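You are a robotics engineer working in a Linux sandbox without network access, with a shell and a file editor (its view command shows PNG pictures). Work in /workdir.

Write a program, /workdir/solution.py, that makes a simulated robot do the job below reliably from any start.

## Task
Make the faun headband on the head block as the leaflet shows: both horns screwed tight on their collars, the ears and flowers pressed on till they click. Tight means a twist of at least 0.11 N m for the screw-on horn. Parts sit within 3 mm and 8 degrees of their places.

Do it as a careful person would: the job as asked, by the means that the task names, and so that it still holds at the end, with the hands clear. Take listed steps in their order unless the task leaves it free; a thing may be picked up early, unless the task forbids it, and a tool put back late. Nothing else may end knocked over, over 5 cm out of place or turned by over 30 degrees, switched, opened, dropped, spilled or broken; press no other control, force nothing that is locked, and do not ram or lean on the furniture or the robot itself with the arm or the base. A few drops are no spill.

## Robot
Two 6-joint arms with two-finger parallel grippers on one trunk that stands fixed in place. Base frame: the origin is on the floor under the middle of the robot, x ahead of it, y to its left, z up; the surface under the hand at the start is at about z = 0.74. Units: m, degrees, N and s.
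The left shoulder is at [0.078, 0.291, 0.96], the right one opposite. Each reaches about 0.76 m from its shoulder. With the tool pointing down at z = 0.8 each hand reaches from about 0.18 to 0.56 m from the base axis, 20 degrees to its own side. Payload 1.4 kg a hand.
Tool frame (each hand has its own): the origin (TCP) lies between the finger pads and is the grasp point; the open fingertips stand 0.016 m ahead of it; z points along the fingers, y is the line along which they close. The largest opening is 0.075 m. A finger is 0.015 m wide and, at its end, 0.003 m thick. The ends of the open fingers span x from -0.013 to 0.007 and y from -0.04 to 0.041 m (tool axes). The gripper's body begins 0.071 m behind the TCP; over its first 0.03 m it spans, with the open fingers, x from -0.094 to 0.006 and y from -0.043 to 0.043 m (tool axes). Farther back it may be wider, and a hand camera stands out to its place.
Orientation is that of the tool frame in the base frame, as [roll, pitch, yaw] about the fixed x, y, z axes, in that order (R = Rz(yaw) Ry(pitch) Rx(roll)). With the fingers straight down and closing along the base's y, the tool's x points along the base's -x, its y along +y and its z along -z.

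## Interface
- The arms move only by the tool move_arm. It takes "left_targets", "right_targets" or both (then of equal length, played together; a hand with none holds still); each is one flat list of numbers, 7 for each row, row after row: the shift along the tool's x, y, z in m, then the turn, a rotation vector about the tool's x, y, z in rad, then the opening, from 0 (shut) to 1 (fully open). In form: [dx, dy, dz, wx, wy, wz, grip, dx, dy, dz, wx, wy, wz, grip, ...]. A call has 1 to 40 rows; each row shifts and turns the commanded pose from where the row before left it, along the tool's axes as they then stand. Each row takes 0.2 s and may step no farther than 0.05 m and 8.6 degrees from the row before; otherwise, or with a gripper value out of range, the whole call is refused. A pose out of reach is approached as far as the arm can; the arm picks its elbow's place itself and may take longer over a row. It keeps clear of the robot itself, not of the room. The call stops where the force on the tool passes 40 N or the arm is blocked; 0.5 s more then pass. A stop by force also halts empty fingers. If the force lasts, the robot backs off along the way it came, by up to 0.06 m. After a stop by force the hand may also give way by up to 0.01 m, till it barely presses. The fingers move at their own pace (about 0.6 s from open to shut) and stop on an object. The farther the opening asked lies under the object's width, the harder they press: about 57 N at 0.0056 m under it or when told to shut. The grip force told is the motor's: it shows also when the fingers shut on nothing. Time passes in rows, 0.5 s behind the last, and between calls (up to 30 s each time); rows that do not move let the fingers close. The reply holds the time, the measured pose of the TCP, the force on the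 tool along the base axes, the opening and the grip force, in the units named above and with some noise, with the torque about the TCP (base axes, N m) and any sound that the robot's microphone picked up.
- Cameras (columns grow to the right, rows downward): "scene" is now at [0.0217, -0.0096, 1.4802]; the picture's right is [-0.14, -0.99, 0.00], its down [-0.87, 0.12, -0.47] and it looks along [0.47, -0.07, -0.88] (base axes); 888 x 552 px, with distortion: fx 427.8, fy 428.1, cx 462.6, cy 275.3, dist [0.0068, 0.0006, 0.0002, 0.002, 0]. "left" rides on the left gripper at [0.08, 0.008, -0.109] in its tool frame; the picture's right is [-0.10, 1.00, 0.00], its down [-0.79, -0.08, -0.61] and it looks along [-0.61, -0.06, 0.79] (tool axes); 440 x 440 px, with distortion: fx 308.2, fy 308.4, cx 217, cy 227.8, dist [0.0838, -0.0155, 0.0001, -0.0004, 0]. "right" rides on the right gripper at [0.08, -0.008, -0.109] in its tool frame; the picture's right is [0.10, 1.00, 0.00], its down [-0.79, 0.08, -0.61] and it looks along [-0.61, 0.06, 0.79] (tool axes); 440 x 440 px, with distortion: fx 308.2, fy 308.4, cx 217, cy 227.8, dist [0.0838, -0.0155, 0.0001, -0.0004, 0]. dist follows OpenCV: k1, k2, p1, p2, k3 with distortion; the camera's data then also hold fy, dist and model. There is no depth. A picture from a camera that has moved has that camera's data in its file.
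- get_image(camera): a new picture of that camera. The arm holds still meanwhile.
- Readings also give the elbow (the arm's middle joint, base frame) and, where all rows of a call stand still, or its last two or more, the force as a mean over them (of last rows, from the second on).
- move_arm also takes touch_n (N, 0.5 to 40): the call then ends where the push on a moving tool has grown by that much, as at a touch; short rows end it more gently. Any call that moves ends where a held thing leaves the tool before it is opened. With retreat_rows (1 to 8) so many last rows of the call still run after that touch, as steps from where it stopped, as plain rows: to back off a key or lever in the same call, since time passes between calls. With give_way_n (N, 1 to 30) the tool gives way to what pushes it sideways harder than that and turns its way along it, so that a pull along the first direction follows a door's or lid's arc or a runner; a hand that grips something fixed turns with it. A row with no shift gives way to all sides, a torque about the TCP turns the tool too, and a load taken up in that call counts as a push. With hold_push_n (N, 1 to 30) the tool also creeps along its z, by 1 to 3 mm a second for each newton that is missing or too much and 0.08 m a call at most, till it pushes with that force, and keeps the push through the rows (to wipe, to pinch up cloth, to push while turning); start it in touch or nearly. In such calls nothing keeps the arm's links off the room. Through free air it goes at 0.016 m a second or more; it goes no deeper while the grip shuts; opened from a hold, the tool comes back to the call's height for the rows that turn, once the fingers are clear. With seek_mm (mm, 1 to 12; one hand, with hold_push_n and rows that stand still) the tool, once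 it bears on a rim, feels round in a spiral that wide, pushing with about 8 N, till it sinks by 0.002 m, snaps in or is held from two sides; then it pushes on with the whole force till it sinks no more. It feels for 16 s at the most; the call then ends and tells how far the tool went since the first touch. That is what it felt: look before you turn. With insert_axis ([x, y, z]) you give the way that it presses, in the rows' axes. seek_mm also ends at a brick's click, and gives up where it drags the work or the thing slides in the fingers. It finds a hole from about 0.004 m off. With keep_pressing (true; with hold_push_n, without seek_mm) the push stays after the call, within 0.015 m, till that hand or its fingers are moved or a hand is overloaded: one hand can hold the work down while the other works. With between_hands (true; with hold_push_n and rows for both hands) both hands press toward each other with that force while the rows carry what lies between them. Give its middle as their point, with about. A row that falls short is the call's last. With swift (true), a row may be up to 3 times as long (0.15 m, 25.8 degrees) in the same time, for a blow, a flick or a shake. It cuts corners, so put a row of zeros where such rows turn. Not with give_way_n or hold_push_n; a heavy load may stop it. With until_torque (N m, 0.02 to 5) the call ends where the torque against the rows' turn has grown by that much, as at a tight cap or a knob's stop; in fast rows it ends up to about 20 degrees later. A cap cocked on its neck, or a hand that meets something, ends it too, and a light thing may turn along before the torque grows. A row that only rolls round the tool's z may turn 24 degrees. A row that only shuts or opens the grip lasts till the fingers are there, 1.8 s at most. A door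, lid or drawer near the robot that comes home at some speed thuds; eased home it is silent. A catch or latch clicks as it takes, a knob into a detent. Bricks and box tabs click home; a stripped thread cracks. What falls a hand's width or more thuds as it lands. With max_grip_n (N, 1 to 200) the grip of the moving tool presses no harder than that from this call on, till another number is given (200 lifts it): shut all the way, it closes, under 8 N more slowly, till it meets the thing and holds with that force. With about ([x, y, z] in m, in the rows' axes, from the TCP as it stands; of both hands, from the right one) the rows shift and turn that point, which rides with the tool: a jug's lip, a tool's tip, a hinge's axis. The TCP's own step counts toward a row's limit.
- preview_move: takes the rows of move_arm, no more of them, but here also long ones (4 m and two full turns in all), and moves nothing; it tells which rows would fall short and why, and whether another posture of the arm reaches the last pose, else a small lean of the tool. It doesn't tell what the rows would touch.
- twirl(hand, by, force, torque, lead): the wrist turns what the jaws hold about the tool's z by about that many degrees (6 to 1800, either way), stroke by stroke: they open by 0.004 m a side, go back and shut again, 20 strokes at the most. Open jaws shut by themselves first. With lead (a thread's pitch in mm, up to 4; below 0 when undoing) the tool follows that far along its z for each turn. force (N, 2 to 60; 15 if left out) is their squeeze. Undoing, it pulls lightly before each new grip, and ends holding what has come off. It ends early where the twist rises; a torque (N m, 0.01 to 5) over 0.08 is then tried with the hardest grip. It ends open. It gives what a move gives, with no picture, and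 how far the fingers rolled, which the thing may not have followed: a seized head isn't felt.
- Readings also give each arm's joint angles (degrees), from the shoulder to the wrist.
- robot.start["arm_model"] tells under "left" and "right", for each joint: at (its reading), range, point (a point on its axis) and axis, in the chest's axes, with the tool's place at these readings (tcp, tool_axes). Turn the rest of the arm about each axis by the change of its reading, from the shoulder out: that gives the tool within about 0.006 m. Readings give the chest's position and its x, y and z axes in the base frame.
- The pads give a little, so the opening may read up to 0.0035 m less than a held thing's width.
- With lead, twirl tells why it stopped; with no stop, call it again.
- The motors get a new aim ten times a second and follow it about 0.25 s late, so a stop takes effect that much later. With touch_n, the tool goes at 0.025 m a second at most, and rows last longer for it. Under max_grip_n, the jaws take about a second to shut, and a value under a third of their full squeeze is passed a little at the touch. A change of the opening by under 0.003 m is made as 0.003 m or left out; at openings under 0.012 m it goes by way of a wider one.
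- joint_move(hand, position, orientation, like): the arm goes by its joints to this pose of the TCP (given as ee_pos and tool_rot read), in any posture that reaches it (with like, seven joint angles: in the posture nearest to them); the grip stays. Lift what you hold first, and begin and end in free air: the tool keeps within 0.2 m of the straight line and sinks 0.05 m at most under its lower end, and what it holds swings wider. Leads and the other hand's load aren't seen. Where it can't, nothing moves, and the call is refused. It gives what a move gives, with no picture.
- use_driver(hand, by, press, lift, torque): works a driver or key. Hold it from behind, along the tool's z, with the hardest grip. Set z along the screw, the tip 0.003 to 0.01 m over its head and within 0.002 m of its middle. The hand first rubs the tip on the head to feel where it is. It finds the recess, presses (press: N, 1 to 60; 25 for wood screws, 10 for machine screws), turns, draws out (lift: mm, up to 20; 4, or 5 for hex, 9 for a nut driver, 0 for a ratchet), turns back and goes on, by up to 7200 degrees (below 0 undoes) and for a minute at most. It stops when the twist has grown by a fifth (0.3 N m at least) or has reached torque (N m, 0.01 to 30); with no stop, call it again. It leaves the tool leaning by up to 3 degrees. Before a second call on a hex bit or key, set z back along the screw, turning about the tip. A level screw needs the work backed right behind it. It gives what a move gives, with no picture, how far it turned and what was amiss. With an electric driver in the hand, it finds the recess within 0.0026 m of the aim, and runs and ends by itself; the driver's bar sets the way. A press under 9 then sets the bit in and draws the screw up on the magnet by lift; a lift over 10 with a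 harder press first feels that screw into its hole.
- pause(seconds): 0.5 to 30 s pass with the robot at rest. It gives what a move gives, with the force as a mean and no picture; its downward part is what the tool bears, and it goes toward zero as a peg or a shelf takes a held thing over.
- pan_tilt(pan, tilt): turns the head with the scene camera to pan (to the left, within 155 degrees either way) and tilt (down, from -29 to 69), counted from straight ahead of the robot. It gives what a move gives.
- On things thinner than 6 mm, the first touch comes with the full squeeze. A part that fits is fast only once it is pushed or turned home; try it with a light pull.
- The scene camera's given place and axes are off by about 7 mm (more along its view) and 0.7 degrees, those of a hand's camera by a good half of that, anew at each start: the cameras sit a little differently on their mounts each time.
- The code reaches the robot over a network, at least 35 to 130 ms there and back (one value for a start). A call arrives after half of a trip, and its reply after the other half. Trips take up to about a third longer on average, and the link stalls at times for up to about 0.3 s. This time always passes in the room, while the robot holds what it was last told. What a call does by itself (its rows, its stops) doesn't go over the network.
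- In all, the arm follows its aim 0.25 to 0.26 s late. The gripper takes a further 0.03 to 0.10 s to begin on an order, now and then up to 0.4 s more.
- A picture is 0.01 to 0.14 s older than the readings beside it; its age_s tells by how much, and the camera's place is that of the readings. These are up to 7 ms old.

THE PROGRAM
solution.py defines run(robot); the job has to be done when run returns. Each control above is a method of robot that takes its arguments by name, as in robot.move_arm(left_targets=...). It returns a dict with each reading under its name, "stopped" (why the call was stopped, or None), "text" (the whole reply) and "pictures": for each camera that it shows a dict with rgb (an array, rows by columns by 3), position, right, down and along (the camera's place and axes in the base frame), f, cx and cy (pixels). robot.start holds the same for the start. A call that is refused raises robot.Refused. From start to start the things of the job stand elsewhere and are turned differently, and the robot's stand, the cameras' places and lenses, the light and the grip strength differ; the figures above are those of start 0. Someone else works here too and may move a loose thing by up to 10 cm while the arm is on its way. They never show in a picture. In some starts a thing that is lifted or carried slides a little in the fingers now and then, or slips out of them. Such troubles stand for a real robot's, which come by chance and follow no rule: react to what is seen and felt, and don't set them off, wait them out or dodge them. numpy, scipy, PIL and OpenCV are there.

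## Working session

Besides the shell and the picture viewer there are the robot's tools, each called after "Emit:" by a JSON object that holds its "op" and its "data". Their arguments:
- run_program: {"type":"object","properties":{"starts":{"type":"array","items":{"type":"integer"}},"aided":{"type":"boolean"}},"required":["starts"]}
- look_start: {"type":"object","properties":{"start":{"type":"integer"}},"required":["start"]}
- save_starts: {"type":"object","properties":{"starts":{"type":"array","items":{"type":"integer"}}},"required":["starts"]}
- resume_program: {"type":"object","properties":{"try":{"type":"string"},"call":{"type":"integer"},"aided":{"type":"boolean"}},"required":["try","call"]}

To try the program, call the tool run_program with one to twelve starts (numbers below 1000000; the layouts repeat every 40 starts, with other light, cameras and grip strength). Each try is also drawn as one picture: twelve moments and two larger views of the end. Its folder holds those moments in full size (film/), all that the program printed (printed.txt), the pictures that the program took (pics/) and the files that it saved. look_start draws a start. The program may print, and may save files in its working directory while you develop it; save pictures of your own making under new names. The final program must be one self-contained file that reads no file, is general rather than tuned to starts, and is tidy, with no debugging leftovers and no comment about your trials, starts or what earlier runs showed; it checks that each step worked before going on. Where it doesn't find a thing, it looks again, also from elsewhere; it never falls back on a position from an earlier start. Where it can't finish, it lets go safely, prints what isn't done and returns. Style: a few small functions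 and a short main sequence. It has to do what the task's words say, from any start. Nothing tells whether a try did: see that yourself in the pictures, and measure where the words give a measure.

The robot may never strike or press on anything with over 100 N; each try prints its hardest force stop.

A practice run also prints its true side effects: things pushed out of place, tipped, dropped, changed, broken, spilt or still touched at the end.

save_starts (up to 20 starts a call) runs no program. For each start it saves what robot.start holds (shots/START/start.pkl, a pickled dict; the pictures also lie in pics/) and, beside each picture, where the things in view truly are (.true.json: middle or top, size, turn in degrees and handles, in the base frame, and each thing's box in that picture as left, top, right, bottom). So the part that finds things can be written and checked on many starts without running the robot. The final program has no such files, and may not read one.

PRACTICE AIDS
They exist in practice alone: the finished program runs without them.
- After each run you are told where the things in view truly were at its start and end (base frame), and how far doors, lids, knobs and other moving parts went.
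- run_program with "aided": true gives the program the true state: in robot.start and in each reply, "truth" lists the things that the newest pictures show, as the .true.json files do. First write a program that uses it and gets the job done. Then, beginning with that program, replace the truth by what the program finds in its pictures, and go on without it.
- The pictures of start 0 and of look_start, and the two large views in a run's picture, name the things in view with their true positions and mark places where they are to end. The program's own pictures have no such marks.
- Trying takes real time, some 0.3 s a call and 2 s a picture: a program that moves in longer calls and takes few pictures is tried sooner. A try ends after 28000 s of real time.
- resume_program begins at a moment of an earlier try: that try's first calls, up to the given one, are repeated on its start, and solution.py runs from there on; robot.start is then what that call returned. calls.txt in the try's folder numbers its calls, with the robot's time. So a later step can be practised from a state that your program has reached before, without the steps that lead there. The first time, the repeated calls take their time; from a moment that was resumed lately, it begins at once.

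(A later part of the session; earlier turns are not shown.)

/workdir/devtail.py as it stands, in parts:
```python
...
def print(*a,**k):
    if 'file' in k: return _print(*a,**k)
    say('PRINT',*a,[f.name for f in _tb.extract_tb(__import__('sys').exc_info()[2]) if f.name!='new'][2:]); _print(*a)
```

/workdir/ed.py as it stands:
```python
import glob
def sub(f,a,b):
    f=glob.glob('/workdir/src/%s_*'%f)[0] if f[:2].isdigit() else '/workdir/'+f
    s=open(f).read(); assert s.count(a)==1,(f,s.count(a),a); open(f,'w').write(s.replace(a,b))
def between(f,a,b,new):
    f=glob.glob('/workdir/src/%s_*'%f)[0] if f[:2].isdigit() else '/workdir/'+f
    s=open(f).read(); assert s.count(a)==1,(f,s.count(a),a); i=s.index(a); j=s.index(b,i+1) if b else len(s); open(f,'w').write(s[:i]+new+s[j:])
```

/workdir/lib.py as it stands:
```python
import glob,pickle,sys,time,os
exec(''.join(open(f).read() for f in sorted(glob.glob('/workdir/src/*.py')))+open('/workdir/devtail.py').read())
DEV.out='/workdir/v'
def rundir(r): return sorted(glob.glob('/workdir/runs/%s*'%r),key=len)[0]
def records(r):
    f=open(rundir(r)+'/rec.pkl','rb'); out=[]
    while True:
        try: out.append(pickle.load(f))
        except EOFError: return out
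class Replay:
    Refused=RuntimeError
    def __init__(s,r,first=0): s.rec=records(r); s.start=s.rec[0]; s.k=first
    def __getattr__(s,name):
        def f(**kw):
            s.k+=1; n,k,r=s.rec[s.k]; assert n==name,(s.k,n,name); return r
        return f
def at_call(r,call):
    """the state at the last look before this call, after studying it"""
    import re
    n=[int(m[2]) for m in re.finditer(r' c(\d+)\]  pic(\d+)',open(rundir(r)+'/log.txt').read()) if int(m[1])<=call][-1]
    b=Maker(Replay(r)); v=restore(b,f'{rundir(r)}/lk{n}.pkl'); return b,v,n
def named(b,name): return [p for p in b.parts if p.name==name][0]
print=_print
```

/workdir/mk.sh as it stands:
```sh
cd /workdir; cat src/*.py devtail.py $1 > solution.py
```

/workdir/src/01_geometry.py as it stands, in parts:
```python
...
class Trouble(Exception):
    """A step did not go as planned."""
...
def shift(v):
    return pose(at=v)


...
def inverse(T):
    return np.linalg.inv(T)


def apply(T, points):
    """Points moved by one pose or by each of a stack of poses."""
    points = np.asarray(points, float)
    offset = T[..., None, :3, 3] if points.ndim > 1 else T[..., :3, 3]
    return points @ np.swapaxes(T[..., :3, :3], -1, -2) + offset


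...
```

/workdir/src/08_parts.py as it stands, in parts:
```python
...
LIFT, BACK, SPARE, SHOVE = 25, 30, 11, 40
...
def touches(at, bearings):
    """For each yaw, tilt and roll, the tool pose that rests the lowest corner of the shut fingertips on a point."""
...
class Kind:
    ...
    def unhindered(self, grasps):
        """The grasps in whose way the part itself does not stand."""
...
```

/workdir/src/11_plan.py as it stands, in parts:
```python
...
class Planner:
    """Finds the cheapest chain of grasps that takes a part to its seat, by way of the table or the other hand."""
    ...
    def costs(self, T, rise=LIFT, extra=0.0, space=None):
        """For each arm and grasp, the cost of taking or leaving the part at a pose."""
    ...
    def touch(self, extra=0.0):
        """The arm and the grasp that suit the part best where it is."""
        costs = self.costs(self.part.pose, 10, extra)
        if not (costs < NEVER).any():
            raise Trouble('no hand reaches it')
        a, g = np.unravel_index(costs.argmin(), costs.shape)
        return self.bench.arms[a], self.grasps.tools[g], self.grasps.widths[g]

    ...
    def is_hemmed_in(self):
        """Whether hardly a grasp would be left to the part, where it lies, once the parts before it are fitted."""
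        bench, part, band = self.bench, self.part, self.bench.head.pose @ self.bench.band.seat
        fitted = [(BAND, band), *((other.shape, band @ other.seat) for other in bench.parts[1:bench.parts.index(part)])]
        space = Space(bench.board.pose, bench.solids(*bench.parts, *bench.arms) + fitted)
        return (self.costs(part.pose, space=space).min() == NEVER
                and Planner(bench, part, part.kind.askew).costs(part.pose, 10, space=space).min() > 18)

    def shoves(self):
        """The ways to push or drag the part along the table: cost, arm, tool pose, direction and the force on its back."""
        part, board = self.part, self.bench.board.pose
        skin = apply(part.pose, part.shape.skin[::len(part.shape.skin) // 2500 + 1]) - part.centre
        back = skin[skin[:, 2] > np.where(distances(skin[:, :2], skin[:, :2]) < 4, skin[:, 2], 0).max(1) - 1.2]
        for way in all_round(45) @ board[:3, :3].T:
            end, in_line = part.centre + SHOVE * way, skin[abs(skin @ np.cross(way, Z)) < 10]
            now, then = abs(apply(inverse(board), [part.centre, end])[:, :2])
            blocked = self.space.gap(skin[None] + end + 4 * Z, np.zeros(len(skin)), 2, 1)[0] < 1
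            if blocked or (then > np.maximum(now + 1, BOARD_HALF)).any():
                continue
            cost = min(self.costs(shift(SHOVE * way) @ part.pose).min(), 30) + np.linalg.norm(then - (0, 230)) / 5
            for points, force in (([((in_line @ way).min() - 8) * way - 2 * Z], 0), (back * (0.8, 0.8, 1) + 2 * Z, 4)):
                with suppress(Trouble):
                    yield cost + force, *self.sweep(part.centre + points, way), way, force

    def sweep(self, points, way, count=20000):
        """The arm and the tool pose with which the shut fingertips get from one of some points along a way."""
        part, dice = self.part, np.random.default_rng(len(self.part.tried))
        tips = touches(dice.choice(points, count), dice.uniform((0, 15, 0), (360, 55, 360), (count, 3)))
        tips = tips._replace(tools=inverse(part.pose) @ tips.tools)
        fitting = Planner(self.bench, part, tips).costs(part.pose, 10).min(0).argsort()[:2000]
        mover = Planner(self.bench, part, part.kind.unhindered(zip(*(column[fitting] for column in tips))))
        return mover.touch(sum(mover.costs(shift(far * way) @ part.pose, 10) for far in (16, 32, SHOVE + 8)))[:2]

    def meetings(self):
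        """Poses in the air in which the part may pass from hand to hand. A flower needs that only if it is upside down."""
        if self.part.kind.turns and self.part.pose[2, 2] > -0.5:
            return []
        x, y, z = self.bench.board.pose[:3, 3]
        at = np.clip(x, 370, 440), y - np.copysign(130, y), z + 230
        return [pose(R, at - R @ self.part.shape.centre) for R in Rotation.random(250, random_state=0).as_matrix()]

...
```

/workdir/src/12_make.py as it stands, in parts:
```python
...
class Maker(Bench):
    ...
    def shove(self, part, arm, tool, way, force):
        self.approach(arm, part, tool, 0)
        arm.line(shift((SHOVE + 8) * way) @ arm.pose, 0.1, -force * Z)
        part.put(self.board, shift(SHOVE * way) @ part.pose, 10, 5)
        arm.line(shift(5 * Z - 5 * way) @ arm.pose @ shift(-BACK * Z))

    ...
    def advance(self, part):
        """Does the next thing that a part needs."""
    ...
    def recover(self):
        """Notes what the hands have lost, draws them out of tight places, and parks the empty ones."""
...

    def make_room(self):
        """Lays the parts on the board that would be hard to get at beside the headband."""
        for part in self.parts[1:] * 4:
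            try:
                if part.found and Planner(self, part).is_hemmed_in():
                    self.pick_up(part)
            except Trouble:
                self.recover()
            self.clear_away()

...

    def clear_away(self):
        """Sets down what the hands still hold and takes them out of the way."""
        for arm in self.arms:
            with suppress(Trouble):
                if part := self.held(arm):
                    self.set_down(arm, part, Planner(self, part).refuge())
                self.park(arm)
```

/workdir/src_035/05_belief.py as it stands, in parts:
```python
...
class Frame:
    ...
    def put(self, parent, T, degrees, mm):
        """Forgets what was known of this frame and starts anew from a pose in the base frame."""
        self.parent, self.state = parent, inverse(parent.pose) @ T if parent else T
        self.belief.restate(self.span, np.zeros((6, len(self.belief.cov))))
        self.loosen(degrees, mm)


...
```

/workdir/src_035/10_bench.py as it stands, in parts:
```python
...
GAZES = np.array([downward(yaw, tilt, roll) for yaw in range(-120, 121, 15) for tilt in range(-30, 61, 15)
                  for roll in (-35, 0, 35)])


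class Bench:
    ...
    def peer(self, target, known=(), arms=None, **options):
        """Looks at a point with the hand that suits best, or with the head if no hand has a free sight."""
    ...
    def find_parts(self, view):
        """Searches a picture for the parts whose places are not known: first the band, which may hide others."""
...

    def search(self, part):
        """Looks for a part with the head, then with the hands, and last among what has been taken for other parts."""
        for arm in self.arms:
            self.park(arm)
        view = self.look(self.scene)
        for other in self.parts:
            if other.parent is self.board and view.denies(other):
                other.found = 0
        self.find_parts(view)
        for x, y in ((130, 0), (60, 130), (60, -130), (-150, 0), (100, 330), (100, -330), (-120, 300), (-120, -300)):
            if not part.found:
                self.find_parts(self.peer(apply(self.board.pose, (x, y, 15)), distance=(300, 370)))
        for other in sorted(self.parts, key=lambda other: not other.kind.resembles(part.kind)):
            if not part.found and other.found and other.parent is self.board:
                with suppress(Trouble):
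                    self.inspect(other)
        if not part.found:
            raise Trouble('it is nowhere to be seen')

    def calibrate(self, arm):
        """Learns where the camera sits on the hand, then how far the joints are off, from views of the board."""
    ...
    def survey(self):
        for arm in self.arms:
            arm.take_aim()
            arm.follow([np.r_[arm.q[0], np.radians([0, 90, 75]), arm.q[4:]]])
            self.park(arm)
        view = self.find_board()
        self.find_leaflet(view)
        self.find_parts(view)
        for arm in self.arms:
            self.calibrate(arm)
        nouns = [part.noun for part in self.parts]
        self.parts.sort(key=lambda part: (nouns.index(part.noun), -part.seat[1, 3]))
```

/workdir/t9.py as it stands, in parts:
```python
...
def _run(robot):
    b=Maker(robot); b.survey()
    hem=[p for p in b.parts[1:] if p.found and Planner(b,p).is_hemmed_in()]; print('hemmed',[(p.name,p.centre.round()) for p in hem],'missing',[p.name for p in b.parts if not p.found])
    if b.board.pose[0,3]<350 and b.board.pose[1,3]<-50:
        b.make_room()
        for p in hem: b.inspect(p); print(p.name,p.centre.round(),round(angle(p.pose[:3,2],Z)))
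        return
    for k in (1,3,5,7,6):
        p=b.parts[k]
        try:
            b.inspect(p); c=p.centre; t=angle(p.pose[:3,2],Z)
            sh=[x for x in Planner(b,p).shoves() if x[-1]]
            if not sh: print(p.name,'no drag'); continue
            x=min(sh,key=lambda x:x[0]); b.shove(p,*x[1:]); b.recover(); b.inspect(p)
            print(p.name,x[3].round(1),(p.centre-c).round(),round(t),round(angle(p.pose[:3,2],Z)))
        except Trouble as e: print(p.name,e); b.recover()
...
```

Emit:
{"op": "run_program", "data": {"starts": [8,48,88,128,17,10], "aided": true}}

```text
start 8: the program ran to its end; ended at 123 s after 45 calls; force stops 0; side effects: none; picture: runs/036_start8/film.png
truly, at the start (base frame, m): vine headband middle [0.477, 0.235, 0.811], turned -173.0 degrees; moss collar middle [0.181, -0.108, 0.75], turned -44.0 degrees; moss collar middle [0.374, -0.303, 0.754], turned -84.0 degrees; screw-on horn middle [0.429, -0.261, 0.761], turned 132.0 degrees; left faun ear middle [0.277, 0.194, 0.754], turned 17.0 degrees; screw-on horn middle [0.51, -0.399, 0.752], turned 85.0 degrees; right faun ear middle [0.4, -0.448, 0.754], turned -59.0 degrees; red rose middle [0.308, -0.487, 0.761], turned -171.0 degrees; white daisy middle [0.182, 0.246, 0.752], turned -107.0 degrees; white daisy middle [0.448, -0.21, 0.761], turned -67.0 degrees; pink rose middle [0.187, 0.363, 0.752], turned -100.0 degrees; pink rose middle [0.243, -0.426, 0.761], turned -58.0 degrees; yellow sunflower middle [0.265, 0.256, 0.761], turned 59.0 degrees; head block middle [0.33, -0.075, 0.824], turned -90.0 degrees; headband board middle [0.33, -0.075, 0.754], turned -90.0 degrees; headband leaflet middle [0.594, -0.075, 0.873], turned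 -92.0 degrees
truly, at the end (base frame, m): vine headband middle [0.477, 0.235, 0.811], turned -173.0 degrees; moss collar middle [0.181, -0.108, 0.75], turned -44.0 degrees; moss collar middle [0.374, -0.303, 0.754], turned -84.0 degrees; screw-on horn middle [0.429, -0.261, 0.761], turned 132.0 degrees; left faun ear middle [0.277, 0.194, 0.754], turned 17.0 degrees; screw-on horn middle [0.51, -0.399, 0.752], turned 85.0 degrees; right faun ear middle [0.4, -0.448, 0.754], turned -59.0 degrees; red rose middle [0.308, -0.487, 0.761], turned -171.0 degrees; white daisy middle [0.182, 0.246, 0.752], turned -107.0 degrees; white daisy middle [0.448, -0.21, 0.761], turned -67.0 degrees; pink rose middle [0.187, 0.363, 0.752], turned -100.0 degrees; pink rose middle [0.243, -0.426, 0.761], turned -58.0 degrees; yellow sunflower middle [0.265, 0.256, 0.761], turned 59.0 degrees; dial thermometer middle [0.438, -0.605, 0.801], turned -90.0 degrees; filling funnel middle [0.438, -0.7, 0.808], turned -90.0 degrees; cup rack middle [0.55, -0.67, 0.783], turned -90.0 degrees
hemmed [] missing ['right collar', 'left daisy', 'right daisy']

start 48: the program ran to its end; ended at 228 s after 69 calls; force stops 0; side effects: none; picture: runs/036_start48/film.png
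truly, at the start (base frame, m): vine headband middle [0.477, 0.235, 0.811], turned -173.0 degrees; moss collar middle [0.181, -0.108, 0.75], turned -44.0 degrees; moss collar middle [0.374, -0.303, 0.754], turned -84.0 degrees; screw-on horn middle [0.429, -0.261, 0.761], turned 132.0 degrees; left faun ear middle [0.277, 0.194, 0.754], turned 17.0 degrees; screw-on horn middle [0.51, -0.399, 0.752], turned 85.0 degrees; right faun ear middle [0.4, -0.448, 0.754], turned -59.0 degrees; red rose middle [0.308, -0.487, 0.761], turned -171.0 degrees; white daisy middle [0.182, 0.246, 0.752], turned -107.0 degrees; white daisy middle [0.448, -0.21, 0.761], turned -67.0 degrees; pink rose middle [0.186, 0.363, 0.752], turned -100.0 degrees; pink rose middle [0.243, -0.426, 0.761], turned -58.0 degrees; yellow sunflower middle [0.265, 0.256, 0.761], turned 59.0 degrees; head block middle [0.33, -0.075, 0.824], turned -90.0 degrees; headband board middle [0.33, -0.075, 0.754], turned -90.0 degrees; headband leaflet middle [0.595, -0.074, 0.873], turned -92.0 degrees
truly, at the end (base frame, m): vine headband middle [0.477, 0.235, 0.811], turned -173.0 degrees; moss collar middle [0.175, -0.114, 0.745], turned -41.0 degrees; moss collar middle [0.374, -0.303, 0.754], turned -84.0 degrees; screw-on horn middle [0.429, -0.261, 0.761], turned 132.0 degrees; left faun ear middle [0.277, 0.194, 0.754], turned 17.0 degrees; screw-on horn middle [0.51, -0.399, 0.752], turned 85.0 degrees; right faun ear middle [0.4, -0.448, 0.754], turned -59.0 degrees; red rose middle [0.308, -0.487, 0.761], turned -171.0 degrees; white daisy middle [0.182, 0.246, 0.752], turned -107.0 degrees; white daisy middle [0.448, -0.21, 0.761], turned -67.0 degrees; pink rose middle [0.186, 0.363, 0.752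], turned -100.0 degrees; pink rose middle [0.243, -0.426, 0.761], turned -58.0 degrees; yellow sunflower middle [0.265, 0.256, 0.761], turned 59.0 degrees; head block middle [0.33, -0.075, 0.824], turned -90.0 degrees; headband board middle [0.33, -0.075, 0.754], turned -90.0 degrees; dial thermometer middle [0.438, -0.605, 0.801], turned -90.0 degrees
hemmed [('left collar', array([ 183., -107.,  760.]))] missing ['right daisy']
left collar [ 176. -113.  746.] 1

start 88: the program ran to its end; ended at 217 s after 68 calls; force stops 0; side effects: none; picture: runs/036_start88/film.png
truly, at the start (base frame, m): vine headband middle [0.477, 0.235, 0.811], turned -173.0 degrees; moss collar middle [0.181, -0.108, 0.75], turned -44.0 degrees; moss collar middle [0.374, -0.303, 0.754], turned -84.0 degrees; screw-on horn middle [0.429, -0.261, 0.761], turned 132.0 degrees; left faun ear middle [0.277, 0.194, 0.754], turned 17.0 degrees; screw-on horn middle [0.51, -0.399, 0.752], turned 85.0 degrees; right faun ear middle [0.4, -0.448, 0.754], turned -59.0 degrees; red rose middle [0.308, -0.487, 0.761], turned -171.0 degrees; white daisy middle [0.182, 0.246, 0.752], turned -107.0 degrees; white daisy middle [0.448, -0.21, 0.761], turned -67.0 degrees; pink rose middle [0.187, 0.363, 0.752], turned -100.0 degrees; pink rose middle [0.243, -0.426, 0.761], turned -58.0 degrees; yellow sunflower middle [0.265, 0.256, 0.761], turned 59.0 degrees; head block middle [0.33, -0.075, 0.824], turned -90.0 degrees; headband board middle [0.33, -0.075, 0.754], turned -90.0 degrees; headband leaflet middle [0.594, -0.075, 0.873], turned -92.0 degrees
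truly, at the end (base frame, m): vine headband middle [0.477, 0.235, 0.811], turned -173.0 degrees; moss collar middle [0.174, -0.104, 0.745], turned -41.0 degrees; moss collar middle [0.374, -0.303, 0.754], turned -84.0 degrees; screw-on horn middle [0.429, -0.261, 0.761], turned 132.0 degrees; left faun ear middle [0.277, 0.194, 0.754], turned 17.0 degrees; screw-on horn middle [0.51, -0.399, 0.752], turned 85.0 degrees; right faun ear middle [0.4, -0.448, 0.754], turned -59.0 degrees; red rose middle [0.308, -0.487, 0.761], turned -171.0 degrees; white daisy middle [0.182, 0.246, 0.752], turned -107.0 degrees; white daisy middle [0.448, -0.21, 0.761], turned -67.0 degrees; pink rose middle [0.187, 0.363, 0.752], turned -100.0 degrees; pink rose middle [0.243, -0.426, 0.761], turned -58.0 degrees; yellow sunflower middle [0.265, 0.256, 0.761], turned 58.0 degrees; head block middle [0.33, -0.075, 0.824], turned -90.0 degrees; headband board middle [0.33, -0.075, 0.754], turned -90.0 degrees; headband leaflet middle [0.594, -0.075, 0.873], turned -92.0 degrees
hemmed [('left collar', array([ 183., -108.,  759.]))] missing []
left collar [ 174. -104.  748.] 10

start 128: the program ran to its end; ended at 277 s after 81 calls; force stops 0; side effects: none; picture: runs/036_start128/film.png
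truly, at the start (base frame, m): vine headband middle [0.477, 0.235, 0.811], turned -173.0 degrees; moss collar middle [0.181, -0.108, 0.75], turned -44.0 degrees; moss collar middle [0.374, -0.303, 0.754], turned -84.0 degrees; screw-on horn middle [0.429, -0.261, 0.761], turned 132.0 degrees; left faun ear middle [0.277, 0.194, 0.754], turned 17.0 degrees; screw-on horn middle [0.51, -0.399, 0.752], turned 85.0 degrees; right faun ear middle [0.4, -0.448, 0.754], turned -59.0 degrees; red rose middle [0.308, -0.487, 0.761], turned -171.0 degrees; white daisy middle [0.182, 0.246, 0.752], turned -107.0 degrees; white daisy middle [0.448, -0.21, 0.761], turned -67.0 degrees; pink rose middle [0.186, 0.363, 0.752], turned -100.0 degrees; pink rose middle [0.243, -0.426, 0.761], turned -58.0 degrees; yellow sunflower middle [0.265, 0.256, 0.761], turned 59.0 degrees; head block middle [0.33, -0.075, 0.824], turned -90.0 degrees; headband board middle [0.33, -0.075, 0.754], turned -90.0 degrees; headband leaflet middle [0.595, -0.074, 0.873], turned -92.0 degrees
truly, at the end (base frame, m): vine headband middle [0.477, 0.235, 0.811], turned -173.0 degrees; moss collar middle [0.174, -0.11, 0.745], turned -23.0 degrees; moss collar middle [0.374, -0.303, 0.754], turned -84.0 degrees; screw-on horn middle [0.429, -0.261, 0.761], turned 132.0 degrees; left faun ear middle [0.277, 0.194, 0.754], turned 17.0 degrees; screw-on horn middle [0.51, -0.399, 0.752], turned 85.0 degrees; right faun ear middle [0.4, -0.448, 0.754], turned -59.0 degrees; red rose middle [0.308, -0.487, 0.761], turned -171.0 degrees; white daisy middle [0.182, 0.246, 0.752], turned -107.0 degrees; white daisy middle [0.448, -0.21, 0.761], turned -67.0 degrees; pink rose middle [0.186, 0.363, 0.752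], turned -100.0 degrees; pink rose middle [0.243, -0.426, 0.761], turned -58.0 degrees; yellow sunflower middle [0.265, 0.256, 0.761], turned 59.0 degrees; head block middle [0.33, -0.075, 0.824], turned -90.0 degrees; headband board middle [0.33, -0.075, 0.754], turned -90.0 degrees; dial thermometer middle [0.438, -0.605, 0.801], turned -90.0 degrees
hemmed [('left collar', array([ 183., -108.,  759.]))] missing []
left collar [ 176. -109.  748.] 8

start 17: the program ran to its end; ended at 471 s after 136 calls; force stops 0; side effects: none; picture: runs/036_start17/film.png
truly, at the start (base frame, m): vine headband middle [0.503, 0.376, 0.815], turned 93.0 degrees; moss collar middle [0.351, -0.108, 0.754], turned 85.0 degrees; moss collar middle [0.382, -0.177, 0.754], turned 135.0 degrees; screw-on horn middle [0.484, -0.081, 0.761], turned -4.0 degrees; left faun ear middle [0.384, 0.496, 0.752], turned -120.0 degrees; screw-on horn middle [0.409, -0.27, 0.761], turned 17.0 degrees; right faun ear middle [0.449, -0.189, 0.754], turned -43.0 degrees; red rose middle [0.495, -0.024, 0.761], turned -6.0 degrees; white daisy middle [0.261, 0.354, 0.761], turned -70.0 degrees; white daisy middle [0.527, -0.185, 0.752], turned 100.0 degrees; pink rose middle [0.356, 0.344, 0.761], turned 13.0 degrees; pink rose middle [0.23, -0.102, 0.751], turned -28.0 degrees; yellow sunflower middle [0.258, 0.045, 0.761], turned 100.0 degrees; head block middle [0.38, 0.075, 0.824], turned -90.0 degrees; dial thermometer middle [0.488, -0.455, 0.801], turned -90.0 degrees; headband board middle [0.38, 0.075, 0.754], turned -90.0 degrees
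truly, at the end (base frame, m): vine headband middle [0.503, 0.376, 0.815], turned 93.0 degrees; moss collar middle [0.387, -0.105, 0.754], turned 85.0 degrees; moss collar middle [0.382, -0.177, 0.754], turned 135.0 degrees; screw-on horn middle [0.456, -0.109, 0.761], turned -4.0 degrees; left faun ear middle [0.379, 0.479, 0.754], turned -54.0 degrees; screw-on horn middle [0.409, -0.27, 0.761], turned 17.0 degrees; right faun ear middle [0.449, -0.189, 0.754], turned -43.0 degrees; red rose middle [0.495, -0.024, 0.761], turned -6.0 degrees; white daisy middle [0.261, 0.354, 0.761], turned -70.0 degrees; white daisy middle [0.527, -0.185, 0.752], turned 100.0 degrees; pink rose middle [0.362, 0.339, 0.76], turned 37.0 degrees; pink rose middle [0.23, -0.102, 0.751], turned -28.0 degrees; yellow sunflower middle [0.258, 0.045, 0.761], turned 100.0 degrees; dial thermometer middle [0.488, -0.455, 0.801], turned -90.0 degrees; filling funnel middle [0.488, -0.55, 0.808], turned -90.0 degrees; brown pellet cup middle [0.485, -0.67, 0.779], turned -90.0 degrees
hemmed [] missing []
left collar [ 1.  0. -0.] [35.  5.  0.] 1 1
left horn [-0.7 -0.7  0. ] [-28. -29.   0.] 97 95
left ear it is not where it was
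left pink rose it is not where it was
right ear it is not where it was

start 10: the program ran to its end; ended at 515 s after 159 calls; force stops 0; side effects: none; picture: runs/036_start10/film.png
truly, at the start (base frame, m): vine headband middle [0.485, 0.23, 0.815], turned -90.0 degrees; moss collar middle [0.282, 0.121, 0.75], turned 58.0 degrees; moss collar middle [0.395, -0.219, 0.754], turned 68.0 degrees; screw-on horn middle [0.47, -0.408, 0.761], turned 87.0 degrees; left faun ear middle [0.4, 0.127, 0.754], turned -121.0 degrees; screw-on horn middle [0.485, -0.188, 0.761], turned -66.0 degrees; right faun ear middle [0.307, -0.302, 0.754], turned -48.0 degrees; white daisy middle [0.399, 0.295, 0.761], turned 35.0 degrees; white daisy middle [0.297, -0.082, 0.761], turned 117.0 degrees; pink rose middle [0.297, 0.322, 0.761], turned 19.0 degrees; pink rose middle [0.303, -0.397, 0.761], turned -17.0 degrees; yellow sunflower middle [0.375, 0.379, 0.761], turned 41.0 degrees; head block middle [0.43, -0.025, 0.824], turned -90.0 degrees; headband board middle [0.43, -0.025, 0.754], turned -90.0 degrees
truly, at the end (base frame, m): vine headband middle [0.485, 0.23, 0.815], turned -90.0 degrees; moss collar middle [0.283, 0.146, 0.75], turned 57.0 degrees; moss collar middle [0.395, -0.219, 0.754], turned 68.0 degrees; screw-on horn middle [0.47, -0.408, 0.761], turned 87.0 degrees; left faun ear middle [0.403, 0.133, 0.754], turned -124.0 degrees; screw-on horn middle [0.462, -0.206, 0.761], turned -64.0 degrees; right faun ear middle [0.308, -0.301, 0.754], turned -39.0 degrees; white daisy middle [0.399, 0.295, 0.761], turned 35.0 degrees; white daisy middle [0.297, -0.082, 0.761], turned 117.0 degrees; pink rose middle [0.302, 0.314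, 0.76], turned 27.0 degrees; pink rose middle [0.303, -0.397, 0.761], turned -17.0 degrees; yellow sunflower middle [0.375, 0.379, 0.761], turned 41.0 degrees; head block middle [0.43, -0.025, 0.824], turned -90.0 degrees; headband board middle [0.43, -0.025, 0.754], turned -90.0 degrees; dial thermometer middle [0.538, -0.555, 0.801], turned -90.0 degrees; headband leaflet middle [0.708, -0.076, 0.873], turned -96.0 degrees
hemmed [] missing []
left collar [ 0.  1. -0.] [-1. 25.  1.] 15 17
left horn [-0.7 -0.7  0. ] [-23. -17.  -0.] 100 102
left ear [ 0.  1. -0.] [ 3.  5. -0.] 89 91
left pink rose [ 0.7 -0.7 -0. ] [  9. -14.  -0.] 1 8
right ear [ 1. -0. -0.] [1. 1. 0.] 92 93
```

```bash
cd /workdir; for s in 48 128; do sed -n '/CHECKPOINT survey/,$p' runs/036_start$s/log.txt | cut -c1-190; done; sed -n '/CHECKPOINT survey/,$p' runs/036_start10/log.txt | grep -v "pic" | cut -c1-170 | grep -v TOUCH
```

```text
[ 119.5 c43] CHECKPOINT survey
[ 119.5 c43] PRINT hemmed [('left collar', array([ 183., -107.,  760.]))] missing ['right daisy'] []
[ 147.2 c45]  pic20 right fix [ 0.1 -0.5  0.2 -1.3 -0.3 -1.1] head:1.00 board:0.95 Lcollar:0.71
[ 157.7 c48]  pic21 left fix [ 0.   0.2 -0.2  0.9  0.3 -0. ] head:0.99 board:0.97 Lcollar:0.40
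[ 157.7 c48]  adopt [('left collar', 183.0, -107.0, 753.0, 20)] missing ['right daisy'] top 0.64
[ 157.7 c48] TOUCH left collar right 0.0 [-0.88 -0.25 -0.41  0.47 -0.33 -0.82]
[ 157.7 c48] SHOVE left collar right [ 0.01 -1.   -0.  ] 4 [ 182.73 -107.11  752.5 ] gap 5.35
[ 181.2 c50]   fingers right (0,) -> 0.0 24.8
[ 185.9 c51]   fingers right (0,) -> 0.0 24.2
[ 185.9 c52]  pic22 right fix [ 0.  -0.2  0.  -1.9 -0.5 -0.1] head:0.98 board:0.92 Lcollar:0.82
[ 187.7 c53]   settle right True 1 [-1.4   1.07 -0.37] [-1.6  0.3 -0.9]
[ 190.6 c56]  pic23 right fix [ 0.  -0.   0.  -0.5 -0.5 -0.5] head:1.00 board:1.00 Lcollar:0.83
[ 198.2 c61]   settle right False 5 [ 2.19 -1.48 -1.98] [-0.4 -0.5  0.2]
[ 221.7 c67]  pic24 right fix [ 0.  -0.3 -0.  -1.3  0.2  0. ] head:0.99 board:0.98 Lcollar:0.68
[ 227.3 c69]  pic25 right fix [-0.2  0.3 -0.3  0.1 -0.2  0.4] head:0.95 board:0.87 Lcollar:0.70
[ 227.3 c69]  adopt [('left collar', 176.0, -113.0, 746.0, 1)] missing ['right daisy'] top 0.82
[ 227.3 c69] PRINT left collar [ 176. -113.  746.] 1 []
[ 117.9 c44] CHECKPOINT survey
[ 117.9 c44] PRINT hemmed [('left collar', array([ 183., -108.,  759.]))] missing [] []
[ 145.0 c46]  pic20 right fix [ 0.2 -0.2 -0.1 -0.7 -0.4 -0.9] head:0.96 board:0.92 Lcollar:0.66
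[ 155.4 c49]  pic21 left fix [ 0.   0.3 -0.1  1.   0.3  0.4] head:1.00 board:0.99 Lcollar:0.49
[ 155.4 c49]  adopt [('left collar', 183.0, -107.0, 752.0, 16)] missing [] top 0.54
[ 155.4 c49] TOUCH left collar right 0.0 [ 0.51  0.86  0.07 -0.42  0.31 -0.85]
[ 155.4 c49] SHOVE left collar right [ 0.01 -1.   -0.  ] 4 [ 183.49 -107.27  751.93] gap 2.25
[ 177.9 c51]   fingers right (0,) -> 0.0 38.8
[ 182.8 c52]   fingers right (0,) -> 0.0 38.9
[ 182.8 c53]  pic22 right fix [ 0.2  0.1  0.3  0.1 -1.3  0.1] head:0.79
[ 195.8 c57]  pic23 right fix [ 0.  -0.2  0.1 -1.3  0.  -0.2] head:0.96 board:0.98 Lcollar:0.94
[ 206.8 c60]  pic24 left fix [-0.1 -0.  -0.1  0.9  0.3 -0.4] head:0.89 board:0.88 Lcollar:0.94
[ 206.8 c60]  adopt [('left collar', 183.0, -107.0, 752.0, 17)] missing [] top 0.92
[ 206.8 c60] TOUCH left collar right 0.0 [-0.95 -0.2  -0.23  0.31 -0.57 -0.76]
[ 206.8 c60] SHOVE left collar right [ 0.01 -1.   -0.  ] 4 [ 183.42 -106.57  751.9 ] gap 4.51
[ 229.2 c62]   fingers right (0,) -> 0.3 0.1
[ 234.1 c63]   fingers right (0,) -> 0.3 0.0
[ 234.1 c64]  pic25 right fix [ 0.2  0.   0.   0.2 -0.4 -0.3] head:0.99 board:0.98 Lcollar:0.73
[ 234.1 c64]   settle right True 0 [ 0.99  0.23 -1.56] [-0.3  0.1  0.6]
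[ 237.4 c67]  pic26 right fix [-0.1 -0.   0.1 -0.3 -0.5 -0.7] head:1.00 board:1.00 Lcollar:0.59
[ 244.9 c72]   settle right False 5 [ 2.52 -0.63 -1.42] [ 0.1 -0.2 -0.2]
[ 265.7 c78]  pic27 right fix [ 0.1 -0.2  0.1 -1.2 -0.3  0.3] head:0.97 board:0.98 Lcollar:0.57
[ 276.4 c81]  pic28 left fix [-0.   0.  -0.   0.4  0.1 -0. ] head:0.92 board:0.98 Lcollar:0.81
[ 276.4 c81]  adopt [('left collar', 176.0, -109.0, 748.0, 8)] missing [] top 0.83
[ 276.4 c81] PRINT left collar [ 176. -109.  748.] 8 []
[ 117.3 c45] CHECKPOINT survey
[ 117.3 c45] PRINT hemmed [] missing [] []
[ 127.6 c49]  adopt [('left collar', 271.0, 117.0, 750.0, 15)] missing [] top 0.79
[ 127.6 c49] SHOVE left collar right [ 0.01  1.   -0.  ] 4 [271.35 117.45 749.97] gap 18.12
[ 157.8 c50]   fingers right (0,) -> 0.0 0.1
[ 160.7 c51]   fingers right (0,) -> 0.0 0.1
[ 160.7 c52]   settle right True 0 [-1.79  3.05  2.76] [-0.4 -1.9 -0.5]
[ 171.3 c60]   settle right False 5 [ 1.38  3.68 -0.23] [-0.8 -0.7 -0.2]
[ 195.0 c67]  adopt [('left collar', 270.0, 142.0, 751.0, 17)] missing [] top 0.96
[ 195.0 c67] PRINT left collar [ 0.  1. -0.] [-1. 25.  1.] 15 17 []
[ 210.8 c73]  adopt [('left horn', 469.0, -196.0, 761.0, 100)] missing [] top 0.66
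[ 210.8 c73] SHOVE left horn right [-0.72 -0.7   0.  ] 4 [ 468.9  -195.67  761.18] gap 20.0
[ 243.8 c74]   fingers right (0,) -> 0.0 10.9
[ 248.5 c75]   fingers right (0,) -> 0.0 10.9
[ 251.7 c78]   settle right False 2 [ 1.38  1.52 -0.65] [ 0.1 -0.6  0.2]
[ 261.9 c86]   settle right False 5 [ 0.09  0.38 -0.74] [-0.1  0.8  0.4]
[ 282.6 c94]  adopt [('left horn', 446.0, -213.0, 761.0, 102)] missing [] top 0.63
[ 282.6 c94] PRINT left horn [-0.7 -0.7  0. ] [-23. -17.  -0.] 100 102 []
[ 300.0 c99]  adopt [('left ear', 388.0, 122.0, 755.0, 89)] missing [] top 0.91
[ 300.0 c99] SHOVE left ear left [ 0.01  1.   -0.  ] 4 [387.51 122.15 754.6 ] gap 9.65
[ 333.1 c100]   fingers left (0,) -> 0.0 16.8
[ 335.3 c101]   fingers left (0,) -> 0.0 16.6
[ 335.3 c102]   settle left True 0 [-3.14 -0.37 -1.55] [ 0.2 -1.  -0. ]
[ 342.0 c107]   settle left True 2 [-0.63  0.3  -0.68] [ 0.  -0.1  0.7]
[ 363.0 c115]  adopt [('left ear', 391.0, 128.0, 754.0, 91)] missing [] top 0.84
[ 363.0 c115] PRINT left ear [ 0.  1. -0.] [ 3.  5. -0.] 89 91 []
[ 373.7 c119]  adopt [('left pink rose', 287.0, 318.0, 761.0, 1)] missing [] top 0.97
[ 373.7 c119] SHOVE left pink rose left [ 0.7  -0.72 -0.  ] 4 [286.58 318.02 760.87] gap 20.0
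[ 406.7 c120]   fingers left (0,) -> 0.0 18.9
[ 412.0 c121]   fingers left (0,) -> 0.0 18.6
[ 412.0 c122]   settle left True 0 [-1.56 -0.45 -0.09] [0.1 0.1 0.7]
[ 418.3 c127]   settle left True 2 [-0.29  0.77 -0.27] [ 0.3 -0.2  0.1]
[ 437.4 c135]  adopt [('left pink rose', 296.0, 304.0, 761.0, 8)] missing [] top 0.29
[ 437.4 c135] PRINT left pink rose [ 0.7 -0.7 -0. ] [  9. -14.  -0.] 1 8 []
[ 449.7 c140]  adopt [('right ear', 289.0, -307.0, 756.0, 92)] missing [] top 0.81
[ 449.7 c140] SHOVE right ear right [ 1.   -0.01 -0.01] 4 [ 288.53 -306.73  755.75] gap 17.83
[ 482.6 c141]   fingers right (0,) -> 0.0 2.8
[ 485.6 c142]   fingers right (0,) -> 0.0 3.3
[ 485.6 c143]   settle right True 0 [-1.36  0.07  1.39] [-0.4 -1.3 -0.2]
[ 496.2 c151]   settle right False 5 [ 0.21 -0.81 -1.23] [-0.  -0.4 -0.1]
[ 514.7 c159]  adopt [('right ear', 290.0, -306.0, 756.0, 93)] missing [] top 0.87
[ 514.7 c159] PRINT right ear [ 1. -0. -0.] [1. 1. 0.] 92 93 []
```

```bash
cd /workdir && export OMP_NUM_THREADS=1 && python - <<'E'
from ed import *
between('11','    def sweep(self','    def meetings(self):','''    def sweep(self, points, way, count=20000):
        """The arm and the tool pose with which the shut fingertips get along a way, from one of some points about the middle."""
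        part, dice = self.part, np.random.default_rng(len(self.part.tried))
        points = dice.choice(points, count)
        tips = touches(part.centre + points, dice.uniform((0, 15, 0), (360, 55, 360), (count, 3)))
        tips = tips._replace(tools=inverse(part.pose) @ tips.tools, risks=np.linalg.norm((points + 4 * way)[:, :2], axis=1) / 3)
        fitting = Planner(self.bench, part, tips).costs(part.pose, 10).min(0).argsort()[:2000]
        mover = Planner(self.bench, part, part.kind.unhindered(zip(*(column[fitting] for column in tips))))
        return mover.touch(sum(mover.costs(shift(far * way) @ part.pose, 10) for far in (16, 32, SHOVE + 8)))[:2]

''')
sub('11','self.sweep(part.centre + points, way)','self.sweep(points, way)')
sub('11','+ 2 * Z, 4))','+ 3 * Z, 7))')
sub('12','part.put(self.board, shift(SHOVE * way) @ part.pose, 10, 5)','part.put(self.board, shift(0.7 * SHOVE * way) @ part.pose, 10, 10)')
sub('10','''        for x, y in ((130, 0), (60, 130), (60, -130), (-150, 0), (100, 330), (100, -330), (-120, 300), (-120, -300)):
            if not part.found:
                self.find_parts(self.peer(apply(self.board.pose, (x, y, 15)), distance=(300, 370)))
''','''        self.scout([part], NOOKS)
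''')
sub('10','''    def search(self, part):''','''    def scout(self, parts, places):
        """Looks at places of the board with the hands, as long as one of these parts is missing."""
        for x, y in places:
            if not all(part.found for part in parts):
                self.find_parts(self.peer(apply(self.board.pose, (x, y, 15)), distance=(300, 370)))

    def search(self, part):''')
sub('10','''            self.calibrate(arm)
''','''            self.calibrate(arm)
        self.scout(self.parts, NOOKS[:2])
''')
sub('10','''                  for roll in (-35, 0, 35)])
''','''                  for roll in (-35, 0, 35)])
NOOKS = (130, 0), (-150, 0), (60, 130), (60, -130), (100, 330), (100, -330), (-120, 300), (-120, -300)
''')
between('12','    def make_room(self):','    def clear_away(self):','''    def work_on(self, part, till):
        """Advances a part, in spite of setbacks, till a condition holds. Tells whether it does."""
        setbacks = 0
        for _ in range(50):
            if till() or setbacks > 15:
                break
            try:
                self.advance(part)
            except Trouble as trouble:
                print(f'{part.name}: {trouble}')
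                part.tried += [self.target, *(arm.pose for arm in self.arms)]
                self.recover()
                setbacks += 1
        return till()

    def make_room(self):
        """Lays those parts on the board that would be hard to get at once the headband is in the way."""
        for part in self.parts[1:]:
            if part.found and Planner(self, part).is_hemmed_in():
                self.work_on(part, lambda: part.parent in self.arms)
                self.clear_away()

    def fit_on(self, part):
        if not self.work_on(part, lambda: part.done):
            raise Trouble(f'the {part.name} could not be fitted')

''')
E
python fake.py 8 0 2 330 -75; sed -i 's/for k in (1,3,5,7,6):/for k in (1,5,6):/' t9.py; sh mk.sh t9.py
```

```text
left collar: no hand reaches it
hea78 col88 col76 | ['8', '0', '2', '330', '-75'] t 358 looks 55 cpu 59
```

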